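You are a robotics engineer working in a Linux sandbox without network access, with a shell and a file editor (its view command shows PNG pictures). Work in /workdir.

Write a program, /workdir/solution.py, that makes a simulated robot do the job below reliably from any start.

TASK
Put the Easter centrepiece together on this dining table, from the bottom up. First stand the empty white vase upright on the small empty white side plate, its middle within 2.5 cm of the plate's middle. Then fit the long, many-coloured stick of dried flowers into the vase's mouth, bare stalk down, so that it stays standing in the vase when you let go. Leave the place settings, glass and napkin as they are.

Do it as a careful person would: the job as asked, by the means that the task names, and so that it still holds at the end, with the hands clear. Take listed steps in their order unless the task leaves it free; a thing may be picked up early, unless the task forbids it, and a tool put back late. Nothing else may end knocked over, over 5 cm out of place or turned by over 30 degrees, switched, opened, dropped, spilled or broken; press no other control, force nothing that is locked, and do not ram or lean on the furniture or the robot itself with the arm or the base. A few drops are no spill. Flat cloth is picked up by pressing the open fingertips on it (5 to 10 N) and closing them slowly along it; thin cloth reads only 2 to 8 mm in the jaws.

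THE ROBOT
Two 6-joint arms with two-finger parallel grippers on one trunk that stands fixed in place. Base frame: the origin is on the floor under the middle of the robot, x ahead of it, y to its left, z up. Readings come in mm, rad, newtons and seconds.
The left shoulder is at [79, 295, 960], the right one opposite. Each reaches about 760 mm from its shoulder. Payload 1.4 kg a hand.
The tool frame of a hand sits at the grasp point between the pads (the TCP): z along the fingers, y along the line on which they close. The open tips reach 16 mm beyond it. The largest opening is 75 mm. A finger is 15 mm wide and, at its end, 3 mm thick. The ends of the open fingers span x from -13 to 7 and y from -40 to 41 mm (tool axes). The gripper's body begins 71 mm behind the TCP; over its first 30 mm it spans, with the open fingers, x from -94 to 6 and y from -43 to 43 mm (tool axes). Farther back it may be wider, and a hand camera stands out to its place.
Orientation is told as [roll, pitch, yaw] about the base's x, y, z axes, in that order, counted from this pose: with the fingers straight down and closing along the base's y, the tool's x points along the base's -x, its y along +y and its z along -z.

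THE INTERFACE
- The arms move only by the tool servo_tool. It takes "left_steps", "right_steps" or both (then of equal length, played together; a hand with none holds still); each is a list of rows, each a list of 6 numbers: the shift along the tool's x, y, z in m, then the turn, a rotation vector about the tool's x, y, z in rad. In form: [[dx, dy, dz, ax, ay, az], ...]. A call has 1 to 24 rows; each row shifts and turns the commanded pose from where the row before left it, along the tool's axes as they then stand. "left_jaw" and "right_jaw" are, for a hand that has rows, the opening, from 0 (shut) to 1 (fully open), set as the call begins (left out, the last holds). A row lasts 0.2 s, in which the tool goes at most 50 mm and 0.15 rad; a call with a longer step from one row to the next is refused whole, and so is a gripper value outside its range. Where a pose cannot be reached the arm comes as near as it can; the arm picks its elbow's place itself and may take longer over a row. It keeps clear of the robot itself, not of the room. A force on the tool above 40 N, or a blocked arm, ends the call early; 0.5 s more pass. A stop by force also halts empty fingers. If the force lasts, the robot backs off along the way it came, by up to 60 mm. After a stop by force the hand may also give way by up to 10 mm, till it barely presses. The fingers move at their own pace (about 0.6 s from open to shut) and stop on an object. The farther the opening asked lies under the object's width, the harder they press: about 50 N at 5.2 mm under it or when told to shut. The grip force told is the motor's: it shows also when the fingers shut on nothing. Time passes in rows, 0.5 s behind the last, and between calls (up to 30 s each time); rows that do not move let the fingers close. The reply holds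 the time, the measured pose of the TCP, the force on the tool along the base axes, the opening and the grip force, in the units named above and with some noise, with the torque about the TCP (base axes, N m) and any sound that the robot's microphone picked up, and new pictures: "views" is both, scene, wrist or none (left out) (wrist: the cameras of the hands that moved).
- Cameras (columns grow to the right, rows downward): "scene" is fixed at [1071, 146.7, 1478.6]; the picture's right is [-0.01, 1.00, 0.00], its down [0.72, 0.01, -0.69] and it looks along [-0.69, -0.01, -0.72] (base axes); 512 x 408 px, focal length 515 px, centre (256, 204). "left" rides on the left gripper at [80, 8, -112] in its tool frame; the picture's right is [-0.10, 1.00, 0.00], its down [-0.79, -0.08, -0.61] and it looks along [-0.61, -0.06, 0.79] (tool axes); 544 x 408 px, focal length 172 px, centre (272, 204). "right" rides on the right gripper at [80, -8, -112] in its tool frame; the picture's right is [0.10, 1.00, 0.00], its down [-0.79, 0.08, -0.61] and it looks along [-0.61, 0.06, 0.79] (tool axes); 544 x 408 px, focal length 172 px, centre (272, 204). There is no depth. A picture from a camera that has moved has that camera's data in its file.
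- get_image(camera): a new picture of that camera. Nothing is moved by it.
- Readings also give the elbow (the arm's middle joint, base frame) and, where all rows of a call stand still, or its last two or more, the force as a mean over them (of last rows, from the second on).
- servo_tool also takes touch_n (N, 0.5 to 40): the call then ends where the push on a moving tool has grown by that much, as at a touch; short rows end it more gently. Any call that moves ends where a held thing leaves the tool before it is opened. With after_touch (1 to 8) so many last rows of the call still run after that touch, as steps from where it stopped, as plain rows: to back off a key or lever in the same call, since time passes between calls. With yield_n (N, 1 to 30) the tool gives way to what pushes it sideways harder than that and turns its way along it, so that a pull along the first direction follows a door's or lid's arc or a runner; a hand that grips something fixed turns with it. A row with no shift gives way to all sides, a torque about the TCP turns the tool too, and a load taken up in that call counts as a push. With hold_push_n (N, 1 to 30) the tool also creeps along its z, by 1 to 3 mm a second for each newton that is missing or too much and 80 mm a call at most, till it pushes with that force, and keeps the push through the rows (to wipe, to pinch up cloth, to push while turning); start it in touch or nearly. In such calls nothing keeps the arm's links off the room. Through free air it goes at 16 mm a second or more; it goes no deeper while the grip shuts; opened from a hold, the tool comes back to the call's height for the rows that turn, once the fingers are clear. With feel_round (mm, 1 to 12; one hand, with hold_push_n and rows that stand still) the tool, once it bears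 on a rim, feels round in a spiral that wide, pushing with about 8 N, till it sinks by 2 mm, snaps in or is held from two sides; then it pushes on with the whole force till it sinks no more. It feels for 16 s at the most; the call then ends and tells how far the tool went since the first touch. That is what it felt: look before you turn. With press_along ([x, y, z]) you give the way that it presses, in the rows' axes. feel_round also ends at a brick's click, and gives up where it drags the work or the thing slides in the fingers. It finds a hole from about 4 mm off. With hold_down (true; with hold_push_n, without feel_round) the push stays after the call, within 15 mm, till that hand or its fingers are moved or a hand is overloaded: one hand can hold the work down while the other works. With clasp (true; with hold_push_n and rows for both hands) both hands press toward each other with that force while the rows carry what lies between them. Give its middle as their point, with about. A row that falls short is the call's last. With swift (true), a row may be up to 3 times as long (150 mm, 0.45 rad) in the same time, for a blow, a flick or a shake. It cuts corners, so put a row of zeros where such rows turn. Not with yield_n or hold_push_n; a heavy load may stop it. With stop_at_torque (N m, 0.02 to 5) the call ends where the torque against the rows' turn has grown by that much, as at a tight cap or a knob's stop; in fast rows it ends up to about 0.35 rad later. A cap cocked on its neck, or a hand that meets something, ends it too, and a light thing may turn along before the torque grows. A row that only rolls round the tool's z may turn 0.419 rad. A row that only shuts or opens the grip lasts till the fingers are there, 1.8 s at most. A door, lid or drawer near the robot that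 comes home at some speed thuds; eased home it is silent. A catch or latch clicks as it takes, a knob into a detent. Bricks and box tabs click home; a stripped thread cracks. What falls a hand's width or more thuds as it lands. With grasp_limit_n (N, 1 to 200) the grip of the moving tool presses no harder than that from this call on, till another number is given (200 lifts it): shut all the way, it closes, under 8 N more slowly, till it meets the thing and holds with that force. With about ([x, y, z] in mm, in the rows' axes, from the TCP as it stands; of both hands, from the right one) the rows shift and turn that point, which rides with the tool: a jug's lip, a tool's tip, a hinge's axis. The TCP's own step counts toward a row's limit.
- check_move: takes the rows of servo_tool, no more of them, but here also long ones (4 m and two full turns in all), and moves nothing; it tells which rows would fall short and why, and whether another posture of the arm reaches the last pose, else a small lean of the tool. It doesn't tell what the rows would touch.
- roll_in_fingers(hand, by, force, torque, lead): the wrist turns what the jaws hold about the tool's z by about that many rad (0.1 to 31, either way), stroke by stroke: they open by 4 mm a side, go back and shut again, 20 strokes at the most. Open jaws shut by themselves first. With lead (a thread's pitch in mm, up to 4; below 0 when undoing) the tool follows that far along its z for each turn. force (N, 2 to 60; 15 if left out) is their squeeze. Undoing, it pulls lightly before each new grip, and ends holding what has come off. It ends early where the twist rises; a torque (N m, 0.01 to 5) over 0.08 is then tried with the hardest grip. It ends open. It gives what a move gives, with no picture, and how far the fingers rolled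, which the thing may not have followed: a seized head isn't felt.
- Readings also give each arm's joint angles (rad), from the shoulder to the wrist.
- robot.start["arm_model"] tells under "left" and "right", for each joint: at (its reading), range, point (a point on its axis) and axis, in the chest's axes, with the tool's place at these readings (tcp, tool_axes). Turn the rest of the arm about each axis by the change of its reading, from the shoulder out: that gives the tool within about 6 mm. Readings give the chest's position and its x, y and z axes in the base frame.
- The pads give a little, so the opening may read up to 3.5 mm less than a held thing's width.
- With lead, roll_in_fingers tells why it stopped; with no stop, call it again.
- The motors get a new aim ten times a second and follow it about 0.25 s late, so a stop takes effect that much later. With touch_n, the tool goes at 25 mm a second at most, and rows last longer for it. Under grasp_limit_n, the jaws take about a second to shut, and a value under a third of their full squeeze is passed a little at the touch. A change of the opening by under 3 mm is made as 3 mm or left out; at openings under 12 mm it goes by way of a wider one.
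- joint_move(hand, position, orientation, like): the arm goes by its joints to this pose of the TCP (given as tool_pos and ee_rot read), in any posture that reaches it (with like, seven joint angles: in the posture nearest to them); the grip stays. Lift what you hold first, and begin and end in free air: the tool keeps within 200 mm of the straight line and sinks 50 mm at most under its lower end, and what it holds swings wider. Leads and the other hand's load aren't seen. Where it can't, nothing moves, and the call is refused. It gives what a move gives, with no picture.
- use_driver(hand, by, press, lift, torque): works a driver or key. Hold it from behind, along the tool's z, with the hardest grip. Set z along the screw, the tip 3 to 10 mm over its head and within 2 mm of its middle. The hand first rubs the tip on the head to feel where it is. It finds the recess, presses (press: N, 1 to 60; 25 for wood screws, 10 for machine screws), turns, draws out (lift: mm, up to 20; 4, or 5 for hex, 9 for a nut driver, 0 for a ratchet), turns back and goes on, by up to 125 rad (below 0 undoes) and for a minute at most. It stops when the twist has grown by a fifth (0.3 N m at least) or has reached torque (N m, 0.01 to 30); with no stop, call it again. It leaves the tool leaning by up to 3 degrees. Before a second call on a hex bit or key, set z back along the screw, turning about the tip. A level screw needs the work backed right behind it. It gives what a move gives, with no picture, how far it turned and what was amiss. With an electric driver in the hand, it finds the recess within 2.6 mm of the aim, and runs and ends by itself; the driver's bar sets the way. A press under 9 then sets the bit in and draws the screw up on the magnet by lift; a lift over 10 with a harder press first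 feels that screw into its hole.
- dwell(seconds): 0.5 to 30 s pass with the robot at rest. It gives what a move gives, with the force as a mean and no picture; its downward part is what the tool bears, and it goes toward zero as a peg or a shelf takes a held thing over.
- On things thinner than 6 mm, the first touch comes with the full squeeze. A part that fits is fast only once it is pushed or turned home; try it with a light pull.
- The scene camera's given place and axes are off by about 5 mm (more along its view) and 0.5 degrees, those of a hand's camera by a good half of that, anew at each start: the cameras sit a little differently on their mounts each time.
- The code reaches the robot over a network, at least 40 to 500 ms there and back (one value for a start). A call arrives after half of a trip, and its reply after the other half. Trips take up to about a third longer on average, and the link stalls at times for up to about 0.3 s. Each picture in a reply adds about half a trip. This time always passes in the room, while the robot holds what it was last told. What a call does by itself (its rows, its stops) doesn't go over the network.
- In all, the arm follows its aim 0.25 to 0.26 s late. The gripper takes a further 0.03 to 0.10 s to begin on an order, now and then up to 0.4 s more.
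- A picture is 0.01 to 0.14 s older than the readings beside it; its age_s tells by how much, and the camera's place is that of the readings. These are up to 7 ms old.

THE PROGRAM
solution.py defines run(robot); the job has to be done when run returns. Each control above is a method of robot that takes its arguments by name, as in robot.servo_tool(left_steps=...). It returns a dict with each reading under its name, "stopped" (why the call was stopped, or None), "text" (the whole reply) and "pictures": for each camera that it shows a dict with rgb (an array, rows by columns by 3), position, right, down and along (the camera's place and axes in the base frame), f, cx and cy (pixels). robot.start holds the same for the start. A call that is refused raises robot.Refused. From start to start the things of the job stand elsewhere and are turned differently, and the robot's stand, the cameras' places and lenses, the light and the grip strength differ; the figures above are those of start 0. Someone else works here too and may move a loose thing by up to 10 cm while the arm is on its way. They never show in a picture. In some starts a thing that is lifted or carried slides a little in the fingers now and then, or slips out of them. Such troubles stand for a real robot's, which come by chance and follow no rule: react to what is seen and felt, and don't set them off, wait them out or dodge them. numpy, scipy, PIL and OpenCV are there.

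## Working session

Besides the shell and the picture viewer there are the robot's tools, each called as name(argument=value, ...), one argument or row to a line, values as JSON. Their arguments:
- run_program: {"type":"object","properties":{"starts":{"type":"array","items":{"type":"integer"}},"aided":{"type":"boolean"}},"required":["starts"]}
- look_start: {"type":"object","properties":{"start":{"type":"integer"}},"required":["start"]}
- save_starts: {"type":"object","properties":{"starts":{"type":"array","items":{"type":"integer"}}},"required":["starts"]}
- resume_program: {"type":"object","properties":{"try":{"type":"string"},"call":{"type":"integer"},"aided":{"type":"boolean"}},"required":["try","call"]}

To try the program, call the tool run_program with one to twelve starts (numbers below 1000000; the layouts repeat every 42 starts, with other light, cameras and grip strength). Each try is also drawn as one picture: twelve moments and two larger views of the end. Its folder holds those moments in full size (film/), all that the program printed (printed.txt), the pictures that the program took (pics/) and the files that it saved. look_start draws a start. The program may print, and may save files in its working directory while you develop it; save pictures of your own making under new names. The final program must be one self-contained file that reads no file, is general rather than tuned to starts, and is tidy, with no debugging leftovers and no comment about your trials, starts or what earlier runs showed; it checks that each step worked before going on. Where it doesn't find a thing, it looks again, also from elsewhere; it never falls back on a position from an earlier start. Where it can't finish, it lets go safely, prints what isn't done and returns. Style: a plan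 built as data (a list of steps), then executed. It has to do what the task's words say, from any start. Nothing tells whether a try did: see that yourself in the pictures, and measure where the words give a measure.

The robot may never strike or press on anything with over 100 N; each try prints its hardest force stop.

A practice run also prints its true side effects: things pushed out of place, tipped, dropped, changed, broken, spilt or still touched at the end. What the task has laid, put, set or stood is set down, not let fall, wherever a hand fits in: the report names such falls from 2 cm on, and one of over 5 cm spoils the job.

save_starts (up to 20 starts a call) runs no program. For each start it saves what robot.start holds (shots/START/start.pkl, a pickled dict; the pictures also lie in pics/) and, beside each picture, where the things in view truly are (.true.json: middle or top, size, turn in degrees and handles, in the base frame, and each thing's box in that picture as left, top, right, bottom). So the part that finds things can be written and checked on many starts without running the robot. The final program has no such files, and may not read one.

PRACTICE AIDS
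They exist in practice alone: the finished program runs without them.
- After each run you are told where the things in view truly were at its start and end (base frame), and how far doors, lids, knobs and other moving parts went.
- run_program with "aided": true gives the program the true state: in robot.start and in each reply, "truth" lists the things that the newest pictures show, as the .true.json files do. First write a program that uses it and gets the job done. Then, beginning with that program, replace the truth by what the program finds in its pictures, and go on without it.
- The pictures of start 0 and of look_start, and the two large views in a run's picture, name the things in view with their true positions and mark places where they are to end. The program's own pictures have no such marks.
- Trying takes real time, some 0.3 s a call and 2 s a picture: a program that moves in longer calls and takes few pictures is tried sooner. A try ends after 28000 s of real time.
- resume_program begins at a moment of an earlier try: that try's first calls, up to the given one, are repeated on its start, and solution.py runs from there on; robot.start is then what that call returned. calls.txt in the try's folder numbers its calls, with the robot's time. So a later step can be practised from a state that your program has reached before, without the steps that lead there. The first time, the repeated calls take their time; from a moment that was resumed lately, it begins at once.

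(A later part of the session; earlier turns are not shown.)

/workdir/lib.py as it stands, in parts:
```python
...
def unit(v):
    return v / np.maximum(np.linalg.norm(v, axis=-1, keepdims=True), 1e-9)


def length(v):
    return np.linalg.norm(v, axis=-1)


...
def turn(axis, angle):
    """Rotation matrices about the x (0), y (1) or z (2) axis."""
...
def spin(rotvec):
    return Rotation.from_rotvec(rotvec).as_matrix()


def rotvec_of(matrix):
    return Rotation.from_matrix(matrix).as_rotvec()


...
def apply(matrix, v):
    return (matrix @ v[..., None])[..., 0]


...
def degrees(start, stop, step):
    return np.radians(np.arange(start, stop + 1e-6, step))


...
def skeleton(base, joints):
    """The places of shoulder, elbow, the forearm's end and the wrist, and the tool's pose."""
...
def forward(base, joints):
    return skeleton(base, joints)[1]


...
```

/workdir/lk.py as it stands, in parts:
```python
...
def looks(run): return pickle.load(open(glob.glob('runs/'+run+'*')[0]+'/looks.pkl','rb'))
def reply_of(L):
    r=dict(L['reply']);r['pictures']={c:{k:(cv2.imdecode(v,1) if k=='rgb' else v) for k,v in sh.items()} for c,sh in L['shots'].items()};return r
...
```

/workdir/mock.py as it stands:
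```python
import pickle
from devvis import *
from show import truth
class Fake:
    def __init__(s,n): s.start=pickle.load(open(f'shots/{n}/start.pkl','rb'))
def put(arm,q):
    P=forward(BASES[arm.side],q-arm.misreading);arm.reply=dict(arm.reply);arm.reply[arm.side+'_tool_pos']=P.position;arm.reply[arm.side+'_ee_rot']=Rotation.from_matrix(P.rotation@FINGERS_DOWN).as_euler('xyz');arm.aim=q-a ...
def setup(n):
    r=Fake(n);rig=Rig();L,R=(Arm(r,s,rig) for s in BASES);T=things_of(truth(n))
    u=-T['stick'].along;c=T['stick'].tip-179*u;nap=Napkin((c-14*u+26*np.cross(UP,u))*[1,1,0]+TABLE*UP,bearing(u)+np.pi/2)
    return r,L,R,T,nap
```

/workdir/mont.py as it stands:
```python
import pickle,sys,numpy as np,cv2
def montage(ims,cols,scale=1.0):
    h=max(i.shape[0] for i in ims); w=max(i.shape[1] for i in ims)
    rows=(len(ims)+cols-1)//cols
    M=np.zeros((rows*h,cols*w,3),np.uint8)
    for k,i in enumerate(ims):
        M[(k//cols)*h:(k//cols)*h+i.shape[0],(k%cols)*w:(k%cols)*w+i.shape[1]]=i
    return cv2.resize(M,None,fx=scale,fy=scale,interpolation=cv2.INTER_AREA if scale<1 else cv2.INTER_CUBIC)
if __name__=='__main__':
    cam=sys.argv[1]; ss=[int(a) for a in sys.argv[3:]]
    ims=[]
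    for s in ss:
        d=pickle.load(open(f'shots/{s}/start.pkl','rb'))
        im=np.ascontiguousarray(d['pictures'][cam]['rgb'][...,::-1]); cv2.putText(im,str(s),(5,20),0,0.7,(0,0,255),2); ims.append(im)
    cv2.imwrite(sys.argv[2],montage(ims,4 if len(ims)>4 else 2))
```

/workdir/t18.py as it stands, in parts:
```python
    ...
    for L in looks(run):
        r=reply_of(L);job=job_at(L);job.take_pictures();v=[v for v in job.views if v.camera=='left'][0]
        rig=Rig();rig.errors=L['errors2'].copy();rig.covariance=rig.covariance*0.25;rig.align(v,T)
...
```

```bash
cd /workdir && cat > t19.py <<'E'
from lk import *
from scipy.optimize import least_squares
np.set_printoptions(precision=2,suppress=True,linewidth=200)
B=BASES['left']
def torque(q,load=0):
    qq=q+np.vstack([np.zeros(6),1e-3*np.eye(6)]);pl,P=skeleton(B,qq)
    h=1.4*(pl[0]+pl[1])[:,2]/2+1.0*(pl[1]+pl[2])[:,2]/2+0.45*pl[2][:,2]+0.4*pl[3][:,2]+0.65*(P.position+P.rotation@np.array([-35,0,-100.]))[:,2]
    return -9.81*(h[1:]-h[0])  # Nm
def load(run):
    D=pickle.load(open(f'/tmp/sight_{run}.pkl','rb'))
    log=pickle.load(open(glob.glob('runs/'+run+'*')[0]+'/log.pkl','rb'))
    prev=None
    for d in D:
        d['tq']=torque(d['joints']);d['dir']=np.zeros(6) if prev is None else np.tanh((d['joints']-prev)/0.05);prev=d['joints']
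    return D
BL=dict(off=(6,np.radians(4)),shift=(3,8),mt=(3,.006),ms=(3,2.5),comp=(6,np.array([0,.01,.01,.05,.05,.05])+1e-9),back=(6,.02),scale=(6,.03),tilt=(2,.01),foc=(1,.02),sin2=(12,.02))
def fit(D,names,verbose=False,fixed={}):
    sig=np.concatenate([np.broadcast_to(BL[n][1],BL[n][0]) for n in names])
    def split(z):
        x=z*sig;o={n:np.zeros(BL[n][0])+fixed.get(n,0) for n in BL};k=0
        for n in names: o[n]=o[n]+x[k:k+BL[n][0]];k+=BL[n][0]
        return o
    def res(z,raw=False):
        p=split(z);R=[]
        for d in D:
            q=d['joints'];qt=q+p['off']+p['comp']*d['tq']+p['back']*d['dir']+p['scale']*(q-[-.4,.5,1.2,1.1,0,0])+p['sin2'][:6]*np.sin(2*q)+p['sin2'][6:]*np.cos(2*q)
            rd=forward(B,q);t=forward(B*0,qt);W=spin(np.r_[p['tilt'],0]);t=Pose(W@t.position+B+p['shift'],W@t.rotation)
            ch=t.rotation@rd.rotation.T;pos=t.position+ch@(d['told'].position[0]-rd.position);ax=d['told'].axes[0]@ch.T
            pos=pos+p['ms']@ax;ax=spin(p['mt'])@ax
            for name,marks,rating,W in d['S']:
                if rating<KINDS[name].least+.1: continue
                loc=(W-pos)@ax.T*[1+p['foc'][0],1+p['foc'][0],1];ray=unit(marks);reach=length(marks)[:,None];deep=dot(loc-marks,ray)
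                r=((loc-marks-deep*ray)/np.hypot(.7*reach/d['focal'],1)+deep*ray/(.025*reach));R.append(r.ravel())
        R=np.concatenate(R)
        return R if raw else np.r_[R,z]
    s=least_squares(res,np.zeros(len(sig)),loss='soft_l1',f_scale=2);r=res(s.x,True);p=split(s.x)
    print('  ',names[4:],'rms %.2f med %.2f cost %.0f'%(r.std(),np.median(abs(r)),s.cost),*[f"{n}={np.round(np.degrees(p[n]) if n in('off','comp','back','mt','tilt','sin2') else p[n],2).tolist()}" for n in (names if verbose else names[4:])])
    return p
if __name__=='__main__':
  for run in ('013_start2','013_start0','013_start30'):
    D=load(run);print(run,'torque range',np.min([d['tq'] for d in D],0),np.max([d['tq'] for d in D],0))
    b=['off','shift','mt','ms'];fit(D,b,True)
    for e in (['comp'],['back'],['scale'],['tilt'],['foc'],['comp','back','scale','tilt','foc']): fit(D,b+e,len(e)>1)
E
python3 t19.py
```

```text
013_start2 torque range [-0.    5.88  4.85 -0.07 -0.18 -0.02] [-0.   10.98  5.55  0.65  0.3   0.01]
   [] rms 1.20 med 0.54 cost 178 off=[-0.18, -0.14, 1.06, -5.57, 1.16, 2.04] shift=[-18.84, 2.63, 3.74] mt=[-0.21, -0.04, 0.14] ms=[3.7, 5.54, -1.59]
   ['comp'] rms 1.20 med 0.51 cost 172 comp=[-0.0, 0.0, 0.07, -0.12, 1.89, -0.61]
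   ['back'] rms 1.14 med 0.55 cost 166 back=[-0.15, -0.08, -0.01, 0.04, -0.02, -0.13]
   ['scale'] rms 1.19 med 0.52 cost 171 scale=[-0.0, 0.0, 0.01, 0.01, -0.01, 0.0]
   ['tilt'] rms 1.20 med 0.50 cost 172 tilt=[-0.24, 0.86]
   ['foc'] rms 1.20 med 0.52 cost 177 foc=[0.0]
   ['comp', 'back', 'scale', 'tilt', 'foc'] rms 1.07 med 0.43 cost 146 off=[-0.49, -2.69, 2.25, -5.31, 1.39, 2.05] shift=[-19.49, 6.31, 8.91] mt=[-0.17, -0.24, -0.05] ms=[2.21, 2.63, -2.02] comp=[-0.0, 0.34, -0.46, 0.34, 5.76, -0.38] back=[-0.15, 0.01, 0.02, -0.01, -0.0, -0.14] scale=[0.0, -0.04, 0.01, 0.01, 0.03, 0.0] tilt=[-0.43, 0.7] foc=[0.0]
013_start0 torque range [-0.    6.21  4.61 -0.05 -0.16 -0.02] [-0.   11.51  5.65  0.72  0.28  0.01]
   [] rms 0.54 med 0.32 cost 48 off=[-0.2, 0.2, 0.08, 1.03, -0.32, -1.24] shift=[7.95, 2.63, 1.22] mt=[-0.13, 0.1, 0.07] ms=[-0.18, -1.35, -4.91]
   ['comp'] rms 0.52 med 0.29 cost 44 comp=[0.0, 0.08, 0.09, 0.2, 0.2, 0.95]
   ['back'] rms 0.47 med 0.26 cost 38 back=[-0.16, 0.02, 0.04, -0.01, -0.08, -0.04]
   ['scale'] rms 0.51 med 0.31 cost 43 scale=[-0.0, 0.0, -0.0, -0.01, -0.0, -0.0]
   ['tilt'] rms 0.53 med 0.31 cost 47 tilt=[-0.18, -0.41]
   ['foc'] rms 0.54 med 0.31 cost 47 foc=[0.0]
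   ['comp', 'back', 'scale', 'tilt', 'foc'] rms 0.44 med 0.23 cost 34 off=[-0.17, 1.05, 0.19, 0.5, -0.38, -1.23] shift=[5.33, 3.5, 2.86] mt=[-0.19, 0.18, 0.18] ms=[0.7, -1.95, -4.16] comp=[-0.0, -0.03, 0.0, 0.3, 0.73, 0.43] back=[-0.14, -0.02, 0.02, -0.0, -0.06, -0.06] scale=[-0.0, 0.01, -0.0, -0.0, -0.0, 0.0] tilt=[-0.08, -0.5] foc=[0.0]
013_start30 torque range [-0.    6.63  4.88 -0.06 -0.2  -0.01] [-0.   12.37  5.64  0.71  0.24  0.01]
   [] rms 1.23 med 0.81 cost 190 off=[-0.84, -0.38, 4.34, -10.19, -0.1, -0.24] shift=[-14.72, 5.31, 19.64] mt=[-0.15, -0.36, -0.29] ms=[-0.29, 2.51, -0.61]
   ['comp'] rms 1.09 med 0.72 cost 159 comp=[-0.0, 0.27, -0.83, 1.2, 1.28, 1.42]
   ['back'] rms 1.16 med 0.76 cost 172 back=[-0.16, -0.01, -0.04, 0.08, -0.04, 0.04]
   ['scale'] rms 1.10 med 0.73 cost 155 scale=[0.01, 0.04, -0.01, -0.0, -0.0, 0.01]
   ['tilt'] rms 1.19 med 0.80 cost 183 tilt=[-0.78, 0.02]
   ['foc'] rms 1.22 med 0.84 cost 189 foc=[0.0]
   ['comp', 'back', 'scale', 'tilt', 'foc'] rms 0.94 med 0.58 cost 129 off=[-1.21, -1.56, 13.04, -13.61, 0.2, -0.28] shift=[-3.84, 3.99, 18.88] mt=[-0.1, -0.34, -0.23] ms=[0.41, 2.44, -2.4] comp=[0.0, -0.34, -0.5, 1.99, 3.72, 1.87] back=[-0.16, -0.06, 0.04, 0.1, -0.02, -0.04] scale=[0.02, 0.07, 0.0, 0.01, 0.02, 0.01] tilt=[-0.5, 0.45] foc=[0.0]
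```

```bash
cd /workdir && cat > t20.py <<'E'
from t19 import *
for run in ('013_start2','013_start30','013_start0'):
    D=load(run);print(run)
    for d in D:
        if min(d['fits'])<.45: continue
        q=d['joints'];rd=forward(B,q)
        ch=d['eye'].axes[0].T@d['told'].axes[0];tcp=d['eye'].position[0]+ch@(rd.position-d['told'].position[0])
        rv=np.degrees(rotvec_of(ch));P=turn(2,-q[0])
        print(d['n'],q,'dtcp(arm frame)',np.round(P@(tcp-rd.position)),'tool',np.round((tcp-rd.position)@rd.rotation),'rot arm',np.round(P@rv,1),'rot tool',np.round(rv@rd.rotation,1))
E
python3 t20.py
```

```text
013_start2
6 [-0.54  0.19  1.69  0.75 -0.07 -0.42] dtcp(arm frame) [-1. -6. 13.] tool [ -8.  -4. -11.] rot arm [-0.3 -5.1  2.4] rot tool [-3.  -4.4 -1.8]
8 [-0.61  0.61  1.1   1.44  0.48  1.09] dtcp(arm frame) [ 1. -5.  7.] tool [ 1. -2. -9.] rot arm [ 0.3 -5.3  1.7] rot tool [ 3.4 -2.1 -3.9]
12 [-0.24  0.5   1.08  1.26 -0.38 -0.62] dtcp(arm frame) [-2.  1.  7.] tool [-2. -1. -7.] rot arm [ 0.5 -4.3  2.3] rot tool [-3.7 -3.2 -0.3]
14 [-0.89  0.66  1.12  1.02  0.58  0.87] dtcp(arm frame) [  2. -12.  14.] tool [ -2.  -7. -17.] rot arm [-0.4 -5.5  1.9] rot tool [ 2.6 -2.5 -4.7]
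16 [-0.51  0.5   1.16  1.21  0.25  0.06] dtcp(arm frame) [ 1. -3. 11.] tool [ -4.  -1. -10.] rot arm [-0.3 -5.   1.7] rot tool [ 0.1 -4.4 -2.9]
20 [-0.42  0.82  0.71  1.42  0.12  0.19] dtcp(arm frame) [9. 6. 4.] tool [-10.   4.  -1.] rot arm [ 0.8 -4.9  3.1] rot tool [-0.4 -4.7 -3.4]
22 [-0.71  0.44  1.23  1.08  0.31  0.56] dtcp(arm frame) [ 2. -7. 15.] tool [ -5.  -6. -14.] rot arm [-0.6 -4.8  2.1] rot tool [ 1.8 -3.5 -3.5]
24 [-0.05  0.63  0.94  1.17 -0.47 -0.89] dtcp(arm frame) [3. 4. 8.] tool [-4.  5. -7.] rot arm [ 0.3 -3.5  2.4] rot tool [-4.  -1.6 -0.3]
28 [-0.56  0.38  1.36  1.16  0.34  0.57] dtcp(arm frame) [-1. -1. 11.] tool [ -3.   2. -11.] rot arm [-0.5 -5.3  1.5] rot tool [ 2.5 -3.7 -3.3]
32 [-0.36  0.38  1.36  1.12 -0.06 -0.09] dtcp(arm frame) [ 0. -2.  8.] tool [-2. -2. -7.] rot arm [ 0.5 -4.6  2.3] rot tool [-1.5 -4.6 -1.8]
36 [-0.6   0.23  1.45  1.02  0.2  -0.15] dtcp(arm frame) [ 1. -8. 12.] tool [ -7.  -4. -12.] rot arm [ 0.  -5.3  2.3] rot tool [-1.7 -4.6 -3.1]
40 [-0.43  0.32  1.51  0.88 -0.12  0.12] dtcp(arm frame) [-0. -1. 11.] tool [ -4.  -3. -10.] rot arm [-0.2 -4.4  2.2] rot tool [-0.2 -4.6 -1.6]
44 [-0.6   0.67  0.84  1.29  0.17  0.9 ] dtcp(arm frame) [ 4. -1.  9.] tool [-4. -5. -7.] rot arm [ 0.1 -4.7  2.7] rot tool [ 2.7 -3.4 -3.2]
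48 [-0.54  0.28  1.58  0.85 -0.13  0.25] dtcp(arm frame) [ 1. -3. 12.] tool [ -4.  -6. -10.] rot arm [-0.1 -4.1  2.3] rot tool [ 0.3 -4.4 -1.5]
52 [-0.13  0.5   0.91  1.43 -0.47 -0.41] dtcp(arm frame) [1. 3. 6.] tool [-3.  1. -6.] rot arm [ 0.8 -3.7  2.2] rot tool [-2.9 -3.2  0.1]
56 [-0.29  0.47  1.06  1.28 -0.09 -0.39] dtcp(arm frame) [-1. -3.  9.] tool [-3. -3. -8.] rot arm [ 0.4 -4.7  2.2] rot tool [-2.9 -4.1 -1.5]
013_start30
8 [-0.66  0.69  0.76  1.28  0.23 -0.11] dtcp(arm frame) [ 12. -10.  13.] tool [-17.  -6.  -9.] rot arm [-0.4 -6.3 -1.2] rot tool [ 0.1 -6.4 -0.6]
12 [-0.5   0.77  0.83  1.14 -0.08  0.18] dtcp(arm frame) [12. -6. 11.] tool [-14.  -9.  -5.] rot arm [-0.2 -6.7 -1.1] rot tool [ 1.8 -6.3  1.5]
16 [-0.6   0.68  0.99  1.06 -0.09  0.32] dtcp(arm frame) [ 8. -5. 18.] tool [-11. -11. -13.] rot arm [-0.6 -6.3 -1.1] rot tool [ 2.9 -5.6  1.3]
20 [-0.14  0.93  0.64  1.16 -0.39 -0.54] dtcp(arm frame) [19. -8.  9.] tool [-22.   5.   2.] rot arm [ 0.1 -6.  -1.3] rot tool [-2.3 -4.6  3.5]
22 [ 0.07  0.92  0.56  1.07 -0.71 -0.59] dtcp(arm frame) [13. -5. 12.] tool [-17.   5.   2.] rot arm [ 0.1 -6.7 -1. ] rot tool [-2.1 -4.   5. ]
24 [-0.69  0.68  0.81  1.27  0.27  0.13] dtcp(arm frame) [ 10. -11.  14.] tool [-14. -10. -12.] rot arm [-0.5 -6.3 -1. ] rot tool [ 1.6 -6.1 -0.9]
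36 [-0.66  0.91  0.51  1.43  0.39  0.93] dtcp(arm frame) [20. -7. 11.] tool [ -9. -20.  -7.] rot arm [-0.7 -5.6 -1. ] rot tool [ 5.  -2.5 -1.4]
44 [-0.33  0.82  0.59  1.24 -0.2  -0.44] dtcp(arm frame) [18. -7. 11.] tool [-22.   3.   0.] rot arm [ 0.  -6.6 -1.2] rot tool [-2.2 -5.9  2.3]
46 [-0.38  0.56  1.2   0.84 -0.24 -0.54] dtcp(arm frame) [ 2. -6. 19.] tool [-15.  -2. -14.] rot arm [-0.1 -6.8 -0.6] rot tool [-3.  -5.8  2.1]
48 [ 0.02  1.    0.62  0.99 -0.73 -0.93] dtcp(arm frame) [12. -8. 13.] tool [-18.   8.   2.] rot arm [ 0.5 -6.1 -1. ] rot tool [-3.  -2.3  4.9]
52 [-0.7   0.47  1.29  0.83  0.18  0.28] dtcp(arm frame) [  1. -11.  25.] tool [-12. -10. -22.] rot arm [-0.6 -6.1 -1.2] rot tool [ 2.8 -5.6 -0.4]
56 [-0.75  0.71  0.93  1.05  0.16  0.64] dtcp(arm frame) [  5. -12.  22.] tool [ -6. -16. -19.] rot arm [-0.8 -6.  -1. ] rot tool [ 4.5 -4.2 -0.4]
013_start0
8 [-0.76  0.49  1.26  1.29  0.5   1.16] dtcp(arm frame) [-5.  0. -3.] tool [3. 5. 2.] rot arm [-0.4  0.9 -0.9] rot tool [-0.2  0.6  1.1]
12 [-0.64  0.37  1.32  1.07  0.27  0.13] dtcp(arm frame) [-6.  2. -3.] tool [6. 3. 1.] rot arm [ 0.3  1.1 -1. ] rot tool [0.  0.7 1.3]
16 [-0.55  0.62  1.04  1.19  0.15  0.26] dtcp(arm frame) [-6.  2. -2.] tool [6. 3. 1.] rot arm [ 0.2  0.7 -1.2] rot tool [0.  0.5 1.3]
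20 [-0.71  0.28  1.49  1.04  0.38  0.65] dtcp(arm frame) [-5.  3.  2.] tool [ 1.  5. -2.] rot arm [-0.6  1.9 -1.8] rot tool [0.2 1.7 2.1]
24 [-0.49  0.25  1.52  0.99 -0.04 -0.02] dtcp(arm frame) [-7.  1. -3.] tool [7. 1. 0.] rot arm [ 0.6  0.5 -1. ] rot tool [-0.2  0.5  1.1]
26 [-0.21  0.67  0.89  1.21 -0.33 -0.12] dtcp(arm frame) [-3.  2. -2.] tool [ 4.  2. -0.] rot arm [ 0.2  0.7 -1.3] rot tool [0.4 1.  1. ]
28 [-0.76  0.13  1.56  0.92  0.23 -0.08] dtcp(arm frame) [-6.  1. -6.] tool [8. 0. 2.] rot arm [ 1.  1. -1.] rot tool [-0.3  0.7  1.5]
30 [-0.62  0.57  1.13  1.28  0.01  0.23] dtcp(arm frame) [-5.  2. -1.] tool [ 5.  3. -0.] rot arm [ 0.1  1.  -1.5] rot tool [-0.1  0.9  1.5]
32 [-0.56  0.21  1.63  0.77 -0.1   0.19] dtcp(arm frame) [-6.  0. -5.] tool [8. 2. 1.] rot arm [ 0.8  0.5 -1.2] rot tool [-0.2  0.6  1.4]
36 [-0.3   0.67  0.72  1.37 -0.14 -0.23] dtcp(arm frame) [-4.  1. -1.] tool [ 5. -1. -1.] rot arm [ 0.5  0.8 -1.3] rot tool [0.3 0.9 1.2]
38 [-0.51  0.52  0.68  1.39  0.14 -0.22] dtcp(arm frame) [-3.  3. -3.] tool [5. 2. 1.] rot arm [ 0.5  1.4 -1.1] rot tool [0.4 1.2 1.4]
40 [-0.    0.83  0.7   1.17 -0.4  -0.78] dtcp(arm frame) [-1.  4. -2.] tool [4. 2. 0.] rot arm [ 0.4  0.7 -1.3] rot tool [1.  0.7 1. ]
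44 [-0.22  0.3   1.16  1.27 -0.46 -0.38] dtcp(arm frame) [-3.  3. -2.] tool [ 4.  1. -1.] rot arm [ 0.4  0.4 -1.3] rot tool [0.5 0.8 1. ]
48 [-0.11  0.69  0.68  1.3  -0.15 -0.78] dtcp(arm frame) [-3.  2. -0.] tool [ 4. -1. -2.] rot arm [ 0.5  0.6 -1.2] rot tool [0.7 0.5 1.1]
50 [-0.39  0.29  1.28  1.14 -0.06 -0.33] dtcp(arm frame) [-6.  4. -2.] tool [ 7.  1. -1.] rot arm [ 0.4  0.6 -1.2] rot tool [0.3 0.6 1.2]
52 [-0.91  0.52  0.8   1.31  0.06  0.69] dtcp(arm frame) [-6.  1. -2.] tool [ 4.  5. -1.] rot arm [ 0.4  1.2 -1.3] rot tool [-0.5  1.1  1.4]
56 [-0.04  0.88  0.67  1.23 -0.49 -0.66] dtcp(arm frame) [-2.  3. -2.] tool [ 4.  1. -1.] rot arm [ 0.2  0.4 -1.3] rot tool [0.8 0.6 0.9]
```

```bash
cd /workdir && cat > t21.py <<'E'
import t19
from t19 import *
for run in ('013_start2','013_start30','013_start0'):
    D=load(run);print(run)
    b=['off','shift','mt','ms']
    for sh,ms,ex in ((40,2.5,[]),(3,30,[]),(40,30,[]),(40,2.5,['comp']),(40,2.5,['tilt']),(40,2.5,['back']),(40,2.5,['scale'])):
        BL['shift']=(3,sh);BL['ms']=(3,ms);p=fit(D,b+ex,True)
        if not ex:
          for q in (D[0]['joints'],):
            print('       tcp err at start',forward(B+p['shift'],q+p['off']).position-forward(B,q).position)
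E
python3 t21.py
```

```text
013_start2
   [] rms 1.20 med 0.54 cost 176 off=[-0.18, -0.06, 1.1, -5.67, 1.17, 2.04] shift=[-19.17, 2.68, 4.61] mt=[-0.22, -0.02, 0.16] ms=[3.79, 5.42, -1.45]
       tcp err at start [ 0.09 -0.23 -2.97]
   [] rms 1.20 med 0.56 cost 182 off=[-0.17, -0.32, 1.04, -5.38, 1.15, 2.15] shift=[-18.12, 2.13, 1.12] mt=[-0.25, 0.06, 0.07] ms=[4.31, 6.86, -2.17]
       tcp err at start [ 0.17 -0.68 -4.91]
   [] rms 1.20 med 0.54 cost 173 off=[-0.18, -0.11, 1.11, -5.66, 1.19, 2.17] shift=[-19.2, 2.51, 3.48] mt=[-0.27, 0.09, 0.09] ms=[4.59, 6.55, -1.69]
       tcp err at start [-0.06 -0.46 -3.96]
   ['comp'] rms 1.20 med 0.51 cost 170 off=[-0.14, -0.13, 1.17, -5.44, 1.15, 2.02] shift=[-18.04, 1.74, 8.42] mt=[-0.04, -0.04, 0.15] ms=[3.74, 2.44, 0.27] comp=[0.0, -0.01, 0.02, -0.02, 1.95, -0.53]
   ['tilt'] rms 1.20 med 0.51 cost 170 off=[-0.45, -0.92, 1.19, -5.46, 1.28, 2.05] shift=[-16.46, 5.39, 5.71] mt=[-0.06, -0.23, -0.05] ms=[2.24, 3.67, -1.58] tilt=[-0.26, 0.82]
   ['back'] rms 1.14 med 0.54 cost 163 off=[-0.26, 0.54, 0.72, -6.04, 1.29, 2.12] shift=[-22.47, 3.88, 7.29] mt=[-0.32, 0.03, 0.22] ms=[4.28, 5.21, -0.97] back=[-0.16, -0.1, -0.01, 0.04, -0.03, -0.13]
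   ['scale'] rms 1.19 med 0.50 cost 169 off=[-0.13, 1.07, -0.32, -4.83, 1.13, 1.99] shift=[-20.41, 2.91, 9.37] mt=[0.08, -0.05, 0.13] ms=[3.51, 2.81, -0.35] scale=[-0.01, -0.0, 0.01, 0.0, -0.01, 0.0]
013_start30
   [] rms 1.22 med 0.84 cost 186 off=[-0.87, -0.12, 4.5, -10.53, -0.09, -0.23] shift=[-15.27, 5.91, 22.99] mt=[-0.18, -0.35, -0.28] ms=[-0.23, 2.18, -0.2]
       tcp err at start [ 7.21 -5.14  0.64]
   [] rms 1.25 med 0.84 cost 200 off=[-0.79, -0.97, 3.92, -9.32, -0.16, -0.29] shift=[-12.85, 3.68, 10.65] mt=[-0.11, -0.44, -0.32] ms=[-0.59, 4.4, -2.07]
       tcp err at start [ 7.25 -6.39 -4.74]
   [] rms 1.22 med 0.85 cost 185 off=[-0.9, -0.12, 4.45, -10.48, -0.1, -0.23] shift=[-15.06, 6.17, 22.2] mt=[-0.22, -0.39, -0.28] ms=[-0.41, 2.98, -0.28]
       tcp err at start [ 7.4  -5.06  0.05]
   ['comp'] rms 1.09 med 0.72 cost 157 off=[-0.95, -5.51, 13.37, -12.84, -0.07, -0.18] shift=[-9.24, 2.95, 21.14] mt=[-0.25, -0.25, -0.12] ms=[1.19, 2.06, -0.45] comp=[0.0, 0.26, -0.92, 1.37, 1.39, 1.5]
   ['tilt'] rms 1.19 med 0.85 cost 179 off=[-1.19, -0.4, 4.61, -10.5, 0.04, -0.29] shift=[-14.23, 10.47, 18.9] mt=[-0.22, -0.52, -0.47] ms=[-1.27, 2.1, -0.17] tilt=[-0.74, 0.08]
   ['back'] rms 1.15 med 0.75 cost 166 off=[-0.99, 0.33, 5.69, -12.27, -0.06, -0.18] shift=[-17.48, 7.88, 31.14] mt=[-0.11, -0.29, -0.17] ms=[0.79, 1.85, -0.53] back=[-0.16, -0.02, -0.06, 0.08, -0.05, 0.04]
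   ['scale'] rms 1.10 med 0.72 cost 154 off=[-0.7, -4.46, 9.44, -11.66, -0.19, -0.34] shift=[-3.72, -1.41, 15.38] mt=[-0.15, -0.23, -0.15] ms=[0.54, 3.3, -1.57] scale=[0.01, 0.03, -0.01, -0.0, -0.01, 0.01]
013_start0
   [] rms 0.54 med 0.31 cost 47 off=[-0.21, 0.21, 0.08, 1.02, -0.33, -1.23] shift=[8.07, 2.73, 1.32] mt=[-0.13, 0.09, 0.06] ms=[-0.23, -1.38, -4.94]
       tcp err at start [3.09 3.   0.91]
   [] rms 0.54 med 0.32 cost 48 off=[-0.17, 0.14, 0.1, 1.04, -0.31, -1.26] shift=[7.73, 2.15, 0.76] mt=[-0.08, 0.12, 0.08] ms=[0.05, -1.53, -5.14]
       tcp err at start [2.7  2.73 0.63]
   [] rms 0.54 med 0.31 cost 45 off=[-0.22, 0.2, 0.09, 1.04, -0.33, -1.23] shift=[8.35, 2.69, 1.24] mt=[-0.07, 0.09, 0.06] ms=[-0.29, -1.71, -5.29]
       tcp err at start [3.28 2.92 0.87]
   ['comp'] rms 0.52 med 0.30 cost 43 off=[-0.23, -1.18, 0.22, 0.84, -0.34, -1.23] shift=[9.15, 2.32, -0.09] mt=[-0.23, 0.12, 0.09] ms=[0.06, -1.4, -4.33] comp=[-0.0, 0.08, 0.09, 0.19, 0.21, 0.95]
   ['tilt'] rms 0.53 med 0.31 cost 46 off=[-0.2, 0.52, 0.08, 0.93, -0.34, -1.24] shift=[7.05, 3.15, -0.22] mt=[-0.23, 0.11, 0.08] ms=[-0.09, -0.73, -4.76] tilt=[-0.18, -0.38]
   ['back'] rms 0.47 med 0.25 cost 37 off=[-0.24, 0.55, -0.24, 0.99, -0.35, -1.21] shift=[6.95, 3.87, 1.76] mt=[-0.07, 0.11, 0.09] ms=[0.16, -1.32, -5.27] back=[-0.15, 0.02, 0.04, -0.01, -0.07, -0.03]
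   ['scale'] rms 0.51 med 0.31 cost 43 off=[-0.22, 0.02, 0.32, 0.84, -0.38, -1.24] shift=[7.75, 3.21, 1.6] mt=[-0.18, 0.1, 0.07] ms=[-0.17, -1.66, -4.36] scale=[-0.0, 0.0, -0.0, -0.01, -0.0, -0.0]
```

```bash
cd /workdir && cat > t19.py <<'E'
from lk import *
from scipy.optimize import least_squares
np.set_printoptions(precision=2,suppress=True,linewidth=200)
B=BASES['left']
def torque(q,load=0):
    qq=q+np.vstack([np.zeros(6),1e-3*np.eye(6)]);pl,P=skeleton(B,qq)
    h=1.4*(pl[0]+pl[1])[:,2]/2+1.0*(pl[1]+pl[2])[:,2]/2+0.45*pl[2][:,2]+0.4*pl[3][:,2]+0.65*(P.position+P.rotation@np.array([-35,0,-100.]))[:,2]
    return -9.81*(h[1:]-h[0])  # Nm
def load(run):
    D=pickle.load(open(f'/tmp/sight_{run}.pkl','rb'))
    prev=None
    for d in D:
        d['tq']=torque(d['joints']);d['dir']=np.zeros(6) if prev is None else np.tanh((d['joints']-prev)/0.05);prev=d['joints']
    return D
BL=dict(off=(6,np.radians(6)),shift=(3,30),mt=(3,.006),ms=(3,3.5),comp=(6,np.array([0,.01,.01,.05,.05,.05])+1e-9),back=(6,.02),scale=(6,.05),tilt=(2,.02),foc=(1,.02),sin2=(12,.02),ashift=(3,20),links=(3,10),k1=(1,.05),fshift=(3,20),things=(9,3),cc=(2,3),tsign=(6,.02),lag=(1,1.))
def fit(D,names,verbose=False,fixed={},show=False):
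    sig=np.concatenate([np.broadcast_to(BL[n][1],BL[n][0]) for n in names])
    def split(z):
        x=z*sig;o={n:np.zeros(BL[n][0])+fixed.get(n,0) for n in BL};k=0
        for n in names: o[n]=o[n]+x[k:k+BL[n][0]];k+=BL[n][0]
        return o
    Q=np.array([d['joints'] for d in D]);TQ=np.array([d['tq'] for d in D]);DIR=np.array([d['dir'] for d in D]);RD=forward(B,Q)
    TP=np.array([d['told'].position[0] for d in D]);TA=np.array([d['told'].axes[0] for d in D])
    rows=[(i,['vase','plate','stick'].index(name),m,w,d['focal']) for i,d in enumerate(D) for name,marks,rating,W in d['S'] if rating>KINDS[name].least+.1 for m,w in zip(marks,W)]
    I,K,M,WW,F=(np.array(c) for c in zip(*rows))
    def res(z,raw=False):
        p=split(z);q=Q
        qt=q+p['off']+p['comp']*(TQ-TQ[0])+p['back']*DIR+p['scale']*(q-q[0])+p['sin2'][:6]*(np.sin(2*q)-np.sin(2*q[0]))+p['sin2'][6:]*(np.cos(2*q)-np.cos(2*q[0]))+p['tsign']*np.tanh(TQ/.05)
        pl,t=skeleton(B*0,qt);W=spin(np.r_[p['tilt'],0])
        pos=t.position+turn(2,qt[:,0])@p['ashift']+sum(p['links'][k]*unit(pl[k+1]-pl[k]) for k in range(3))+turn(2,qt[:,0])@turn(1,qt[:,1]+qt[:,2]+ELBOW_BEND)@p['fshift']
        t=Pose(pos@W.T+B+p['shift'],W@t.rotation)
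        ch=t.rotation@RD.rotation.transpose(0,2,1);pos=t.position+apply(ch,TP-RD.position);ax=TA@ch.transpose(0,2,1)
        pos=pos+p['ms']@ax;ax=spin(p['mt'])@ax
        loc=apply(ax[I],WW+p['things'].reshape(3,3)[K]-pos[I]);r2=(loc[:,:2]**2).sum(1)/loc[:,2]**2
        loc[:,:2]=loc[:,:2]*(1+p['foc'][0]+p['k1'][0]*r2)[:,None]+p['cc']*loc[:,2:]/F[:,None]
        ray=unit(M);reach=length(M)[:,None];deep=dot(loc-M,ray)
        R=((loc-M-deep*ray)/np.hypot(.7*reach/F[:,None],1)+deep*ray/(.025*reach))
        return R if raw else np.r_[R.ravel(),z]
    s=least_squares(res,np.zeros(len(sig)),loss='soft_l1',f_scale=1.5);r=res(s.x,True);p=split(s.x)
    print('  ',names[4:],'rms %.2f med %.2f cost %.0f'%(r.std(),np.median(abs(r)),s.cost),*[f"{n}={np.round(np.degrees(p[n]) if n in('off','comp','back','mt','tilt','sin2','tsign') else p[n],2).tolist()}" for n in (names if verbose else names[4:])])
    if show:
        for i in range(len(D)): print(D[i]['n'],Q[i],[(int(k),np.round(x,1).tolist()) for k,x in zip(K[I==i],r[I==i])])
    return p
if __name__=='__main__':
  for run in ('013_start2','013_start30','013_start0'):
    D=load(run);print(run)
    b=['off','shift','mt','ms'];fit(D,b,True)
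    for e in ('ashift','links','fshift','k1','cc','things','sin2','tsign'): fit(D,b+[e])
E
python3 t19.py
```

```text
013_start2
   [] rms 1.21 med 0.51 cost 156 off=[-0.19, -0.02, 1.03, -5.63, 1.18, 2.11] shift=[-19.23, 2.67, 4.32] mt=[-0.24, 0.02, 0.11] ms=[4.07, 5.85, -1.59]
   ['ashift'] rms 1.20 med 0.53 cost 154 ashift=[3.64, 1.41, 1.19]
   ['links'] rms 1.16 med 0.52 cost 147 links=[7.55, -1.94, 5.77]
   ['fshift'] rms 1.21 med 0.50 cost 155 fshift=[7.63, 1.09, 0.07]
   ['k1'] rms 1.20 med 0.50 cost 155 k1=[0.0]
   ['cc'] rms 1.20 med 0.50 cost 155 cc=[0.47, 0.14]
   ['things'] rms 1.16 med 0.43 cost 139 things=[0.55, 1.26, 2.21, -0.27, 0.45, 0.0, -0.08, -1.81, -2.25]
   ['sin2'] rms 1.13 med 0.48 cost 137 sin2=[-0.2, 1.04, 0.02, -0.11, -0.29, 0.15, 0.19, 0.66, -0.47, 0.05, 0.01, 0.1]
   ['tsign'] rms 1.21 med 0.51 cost 153 tsign=[-0.0, -0.01, 0.04, -0.09, 0.13, -0.22]
013_start30
   [] rms 1.23 med 0.83 cost 169 off=[-0.83, -0.19, 4.45, -10.43, -0.09, -0.26] shift=[-15.38, 5.48, 22.04] mt=[-0.18, -0.37, -0.27] ms=[-0.35, 2.39, -0.2]
   ['ashift'] rms 1.14 med 0.75 cost 148 ashift=[-13.34, -10.47, 7.91]
   ['links'] rms 0.98 med 0.57 cost 116 links=[15.5, -11.44, -1.57]
   ['fshift'] rms 1.03 med 0.60 cost 123 fshift=[18.38, -9.9, -14.45]
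   ['k1'] rms 1.22 med 0.83 cost 168 k1=[-0.0]
   ['cc'] rms 1.23 med 0.84 cost 169 cc=[0.05, 0.34]
   ['things'] rms 1.08 med 0.78 cost 140 things=[2.83, 1.52, 0.8, -2.01, 0.93, 0.64, -0.38, -2.88, -1.78]
   ['sin2'] rms 1.08 med 0.67 cost 135 sin2=[0.16, -0.48, 0.76, -0.41, -0.12, 0.21, 0.11, -1.1, -0.02, 0.38, -0.11, 0.28]
   ['tsign'] rms 1.22 med 0.81 cost 168 tsign=[0.0, -0.0, 0.14, -0.25, -0.01, 0.72]
013_start0
   [] rms 0.54 med 0.32 cost 44 off=[-0.22, 0.2, 0.08, 1.04, -0.33, -1.23] shift=[8.19, 2.7, 1.24] mt=[-0.1, 0.08, 0.06] ms=[-0.28, -1.54, -5.08]
   ['ashift'] rms 0.52 med 0.32 cost 41 ashift=[-4.21, 0.94, 0.3]
   ['links'] rms 0.52 med 0.31 cost 41 links=[-1.62, -1.87, -2.18]
   ['fshift'] rms 0.52 med 0.31 cost 42 fshift=[-0.83, 1.32, -2.4]
   ['k1'] rms 0.54 med 0.32 cost 44 k1=[0.0]
   ['cc'] rms 0.54 med 0.30 cost 44 cc=[-0.26, -0.47]
   ['things'] rms 0.48 med 0.30 cost 37 things=[1.22, 0.53, -0.41, -0.8, 0.69, 0.94, -0.46, -1.27, -0.54]
   ['sin2'] rms 0.50 med 0.29 cost 39 sin2=[-0.25, -0.25, 0.11, 0.07, -0.05, -0.05, 0.02, -0.13, 0.09, 0.14, -0.05, -0.06]
   ['tsign'] rms 0.53 med 0.30 cost 43 tsign=[0.0, 0.01, 0.0, 0.08, -0.05, 0.43]
```

```bash
cd /workdir && cat > t22.py <<'E'
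# structure from motion over the left views
from t19 import *
from scipy.sparse import lil_matrix
import itertools
for run in sys.argv[1:]:
    D=load(run);LL=looks(run);sift=cv2.SIFT_create(contrastThreshold=0.02);KP=[];
    for L,d in zip(LL,D):
        sh=reply_of(L)['pictures']['left'];g=cv2.cvtColor(sh['rgb'],cv2.COLOR_RGB2GRAY);g=cv2.resize(g,None,fx=2,fy=2,interpolation=cv2.INTER_CUBIC)
        k,de=sift.detectAndCompute(g,None);px=(np.array([p.pt for p in k])+.5-.25)/2-.5
        KP.append(((px-[sh['cx']-.5,sh['cy']-.5])/sh['f'],np.sqrt(de/de.sum(1,keepdims=True)),px))
    p=fit(D,['off','shift','mt','ms','links'])
    # initial eyes from the plain model
    p=fit(D,['off','shift','mt','ms']);P0=[];A0=[]
    for d in D:
        rd=forward(B,d['joints']);t=forward(B+p['shift'],d['joints']+p['off']);ch=t.rotation@rd.rotation.T;ax=d['told'].axes[0]@ch.T
        P0.append(t.position+ch@(d['told'].position[0]-rd.position)+p['ms']@ax);A0.append(spin(p['mt'])@ax)
    P0=np.array(P0);A0=np.array(A0);rays=[unit(np.c_[k[0],np.ones(len(k[0]))]@a) for k,a in zip(KP,A0)]
    obs=[];pts=[];bf=cv2.BFMatcher()
    for i,j in itertools.combinations(range(len(D)),2):
        m=[(a.queryIdx,a.trainIdx) for a,b in bf.knnMatch(KP[i][1],KP[j][1],2) if a.distance<.72*b.distance and a.distance<.45]
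        n=0
        for a,b in m:
            if length(KP[i][2][a]-KP[j][2][b])<4: continue
            u,v=rays[i][a],rays[j][b];w=P0[j]-P0[i];s,t=np.linalg.lstsq(np.c_[u,-v],w,rcond=None)[0];X=(P0[i]+s*u+P0[j]+t*v)/2
            if s>150 and t>150 and length(P0[i]+s*u-X)<.012*min(s,t) and u@v<.995 and 700<X[2]<930 and n<25:
                obs+=[(i,len(pts),*KP[i][0][a]),(j,len(pts),*KP[j][0][b])];pts.append(X);n+=1
    obs=np.array(obs);ci,pi,uv=obs[:,0].astype(int),obs[:,1].astype(int),obs[:,2:];pts=np.array(pts);N=len(D);f=D[0]['focal']
    rows=[(i,m,w) for i,d in enumerate(D) for name,marks,rating,W in d['S'] if rating>KINDS[name].least+.1 for m,w in zip(marks,W)]
    I,M,WW=(np.array(c) for c in zip(*rows));print(run,len(pts),'points',np.bincount(ci,minlength=N))
    def cams(x):
        x=x.reshape(N,6);return P0+x[:,:3],spin(x[:,3:]/300)@A0
    def res(x,w=None):
        P,A=cams(x);r=np.c_[uv,np.ones(len(uv))][:,None,:]@A[ci];r=unit(r[:,0]);u,v=r[0::2],r[1::2];b=P[ci[1::2]]-P[ci[0::2]]
        nn=unit(np.cross(u,v));dist=length(pts-P[ci[0::2]])+length(pts-P[ci[1::2]]);e=dot(b,nn)[:,0]/dist*f/0.35
        loc=apply(A[I],WW-P[I]);ray=unit(M);reach=length(M)[:,None];deep=dot(loc-M,ray)
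        R=((loc-M-deep*ray)/np.hypot(.7*reach/f,1)+deep*ray/(.025*reach))
        return np.r_[e,0.7*R.ravel(),x/30]
    s=least_squares(res,np.zeros(6*N),loss='cauchy',f_scale=1.5,max_nfev=40);e=res(s.x)[:len(pts)];print('  med epi',np.median(abs(e))*.35,'px')
    P,A=cams(s.x);C=np.linalg.inv(s.jac.T@s.jac);sd=np.sqrt(np.diag(C)).reshape(N,6)
    pickle.dump((P,A,C),open(f'/tmp/sfm_{run}.pkl','wb'))
    for i,d in enumerate(D):
        q=d['joints'];rd=forward(B,q);ch=A[i].T@d['told'].axes[0];tcp=P[i]+ch@(rd.position-d['told'].position[0]);T=turn(2,-q[0])
        print(d['n'],q,'dtcp',np.round(T@(tcp-rd.position),1),'rot',np.round(T@np.degrees(rotvec_of(ch)),1),'vs model',np.round(T@s.x[6*i:6*i+3],1),np.round(np.degrees(length(s.x[6*i+3:6*i+6])/300),1),'sd %.1f'%length(sd[i,:3]))
E
(python3 t22.py 013_start2 013_start0 > /tmp/a.txt &  python3 t22.py 013_start30 > /tmp/b.txt; wait); cat /tmp/b.txt; grep -A2 "^013" /tmp/a.txt
```

```text
   ['links'] rms 0.98 med 0.57 cost 116 links=[15.5, -11.44, -1.57]
   [] rms 1.23 med 0.83 cost 169
013_start30 3137 points [ 64 114 280 224 226 251 183 264 154 305 184 285 245 248 213 244 172 163 225 279 262 257 315 220 167 239 242 249]
  med epi 0.10244772733515277 px
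1 [-0.27  0.21  1.59  1.34 -0.    0.26] dtcp [7.1 1.5 3.6] rot [-0.7 -6.7 -1.1] vs model [-3.7  6.   0.8] 1.3 sd 6.1
4 [ 0.3   0.23  1.56  0.67 -0.92 -0.76] dtcp [ 0.3  8.9 19.3] rot [-0.4 -6.6 -1.1] vs model [-0.7  5.4  0.4] 0.8 sd 5.4
6 [-0.25  0.75  0.97  0.79 -0.46 -0.57] dtcp [ 6.9 -3.2 18.6] rot [-0.7 -6.3 -1.4] vs model [ 2.7  5.1 -1.8] 1.2 sd 2.9
8 [-0.66  0.69  0.76  1.28  0.23 -0.11] dtcp [12.9 -7.8 14.1] rot [-0.6 -6.  -1.2] vs model [-2.8  6.6  0.2] 1.1 sd 3.5
10 [-0.4   0.95  0.54  1.25 -0.5  -0.79] dtcp [17.2 -6.9 11.2] rot [-0.6 -6.3 -1.5] vs model [ 6.6  3.9 -5.1] 1.2 sd 2.9
12 [-0.5   0.77  0.83  1.14 -0.08  0.18] dtcp [13.3 -2.6 12.2] rot [-0.6 -6.1 -1.4] vs model [ 1.3  9.2 -1.4] 1.1 sd 2.9
14 [-0.4   0.67  0.93  1.17  0.05  0.68] dtcp [ 9.5 -3.1 12.8] rot [-0.6 -6.1 -1.5] vs model [-2.5  6.1 -0.3] 1.0 sd 3.2
16 [-0.6   0.68  0.99  1.06 -0.09  0.32] dtcp [ 8.4 -5.5 15.1] rot [-0.3 -6.4 -1. ] vs model [-2.5  6.2  1.2] 0.8 sd 3.1
18 [-0.87  0.45  1.52  0.6   0.62  0.56] dtcp [ -0.  -17.2  21.8] rot [-0.1 -6.3 -0.9] vs model [-4.4 -1.4  4.4] 0.7 sd 3.3
20 [-0.14  0.93  0.64  1.16 -0.39 -0.54] dtcp [18.2 -6.3  9.7] rot [-0.2 -6.  -1.4] vs model [ 7.7 -0.  -4.8] 0.9 sd 2.9
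22 [ 0.07  0.92  0.56  1.07 -0.71 -0.59] dtcp [16.6 -4.4 12.4] rot [-0.  -5.9 -1.4] vs model [ 8.2 -2.  -5.1] 1.0 sd 3.5
24 [-0.69  0.68  0.81  1.27  0.27  0.13] dtcp [10.1 -9.  14.4] rot [-0.6 -6.1 -1.2] vs model [-5.5  5.4  1.7] 1.0 sd 3.4
26 [-0.7   0.57  1.22  0.78  0.45  0.61] dtcp [  0.5 -11.7  22.2] rot [-0.2 -6.1 -0.8] vs model [-6.5  1.7  4.9] 0.6 sd 3.0
28 [-0.22  0.58  1.32  0.64 -0.45 -0.57] dtcp [ 1.2 -2.8 23. ] rot [-0.2 -6.4 -1.1] vs model [-0.7  3.8  4. ] 0.7 sd 2.8
30 [-0.59  0.55  1.16  0.84  0.13 -0.01] dtcp [ 0.5 -8.  23.9] rot [-0.4 -6.2 -1.1] vs model [-8.1  4.8  5.9] 0.9 sd 3.4
32 [-0.82  0.6   1.19  0.96  0.63  0.73] dtcp [  2.4 -15.5  18.6] rot [-0.4 -6.2 -0.9] vs model [-7.  -0.3  5.6] 0.7 sd 3.1
34 [-0.63  0.5   1.33  0.64  0.23  0.32] dtcp [ -1.9 -11.7  26.7] rot [-0.3 -6.2 -1.2] vs model [-7.2  1.4  7.1] 0.8 sd 3.3
36 [-0.66  0.91  0.51  1.43  0.39  0.93] dtcp [18.8 -5.7 10.9] rot [-0.7 -5.4 -1.4] vs model [ 2.   8.1 -0.7] 1.0 sd 3.1
38 [-0.49  0.71  0.96  1.17 -0.34 -0.2 ] dtcp [10.1 -5.3 12. ] rot [-0.7 -6.6 -1.7] vs model [0.  6.6 0. ] 1.4 sd 3.0
40 [-0.37  0.45  1.47  0.53  0.13 -0.16] dtcp [-1.  -6.9 25.5] rot [-0.3 -6.2 -1.3] vs model [-3.6  2.8  5.1] 0.9 sd 3.1
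42 [-0.3   0.65  0.78  1.21 -0.41 -0.62] dtcp [12.1 -4.5 15.7] rot [-0.3 -6.3 -1.4] vs model [ 0.5  3.8 -2.5] 0.9 sd 3.5
44 [-0.33  0.82  0.59  1.24 -0.2  -0.44] dtcp [19.4 -2.9 12.5] rot [-0.4 -6.  -1.5] vs model [ 6.   7.  -4.4] 1.1 sd 3.1
46 [-0.38  0.56  1.2   0.84 -0.24 -0.54] dtcp [ 3.1 -4.2 21.2] rot [-0.2 -6.5 -0.9] vs model [-3.7  5.   3.2] 0.6 sd 2.9
48 [ 0.02  1.    0.62  0.99 -0.73 -0.93] dtcp [15.4 -5.4 13. ] rot [-0.3 -5.9 -1.7] vs model [10.4 -1.5 -4.6] 1.3 sd 3.1
50 [-0.3   0.78  0.86  1.19 -0.73 -1.  ] dtcp [10.4 -1.7 12.7] rot [-0.8 -6.5 -1.3] vs model [ 3.9  5.9 -1.8] 1.2 sd 3.4
52 [-0.7   0.47  1.29  0.83  0.18  0.28] dtcp [  1.4 -11.2  22.3] rot [-0.2 -6.5 -0.9] vs model [-7.3  2.1  4.7] 0.9 sd 3.2
54 [-0.32  0.84  0.84  0.88 -0.55 -0.76] dtcp [ 8.4 -6.8 17.7] rot [-0.5 -6.3 -1.4] vs model [ 3.8  2.6 -1.6] 1.1 sd 2.9
56 [-0.75  0.71  0.93  1.05  0.16  0.64] dtcp [  6.4 -10.7  17.1] rot [-0.2 -6.  -1. ] vs model [-5.3  3.3  2. ] 0.6 sd 3.2
013_start2 3408 points [ 84  61 279 127 131 334 195 331 210 253 319 271 296 211 201 384 157 376 234 248 235 210 276 227 288 273 212 393]
  med epi 0.1100402362891171 px
1 [-0.2   0.12  1.7   1.33 -0.01  0.2 ] dtcp [3.7 6.8 3.4] rot [ 1.  -4.5  1.5] vs model [0.9 3.6 1.6] 0.5 sd 4.3
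--
013_start0 3917 points [ 82 115 324 100 284 337 231 333 229 238 215 362 355 339 282 307 159 373 413 229 255 404 305 325 407 204 384 243]
  med epi 0.15166352328385646 px
1 [-0.28  0.22  1.58  1.33  0.01  0.28] dtcp [-4.2  5.1  1.5] rot [-0.9  0.4 -1.3] vs model [-4.   3.2 -3.7] 1.1 sd 4.1
```

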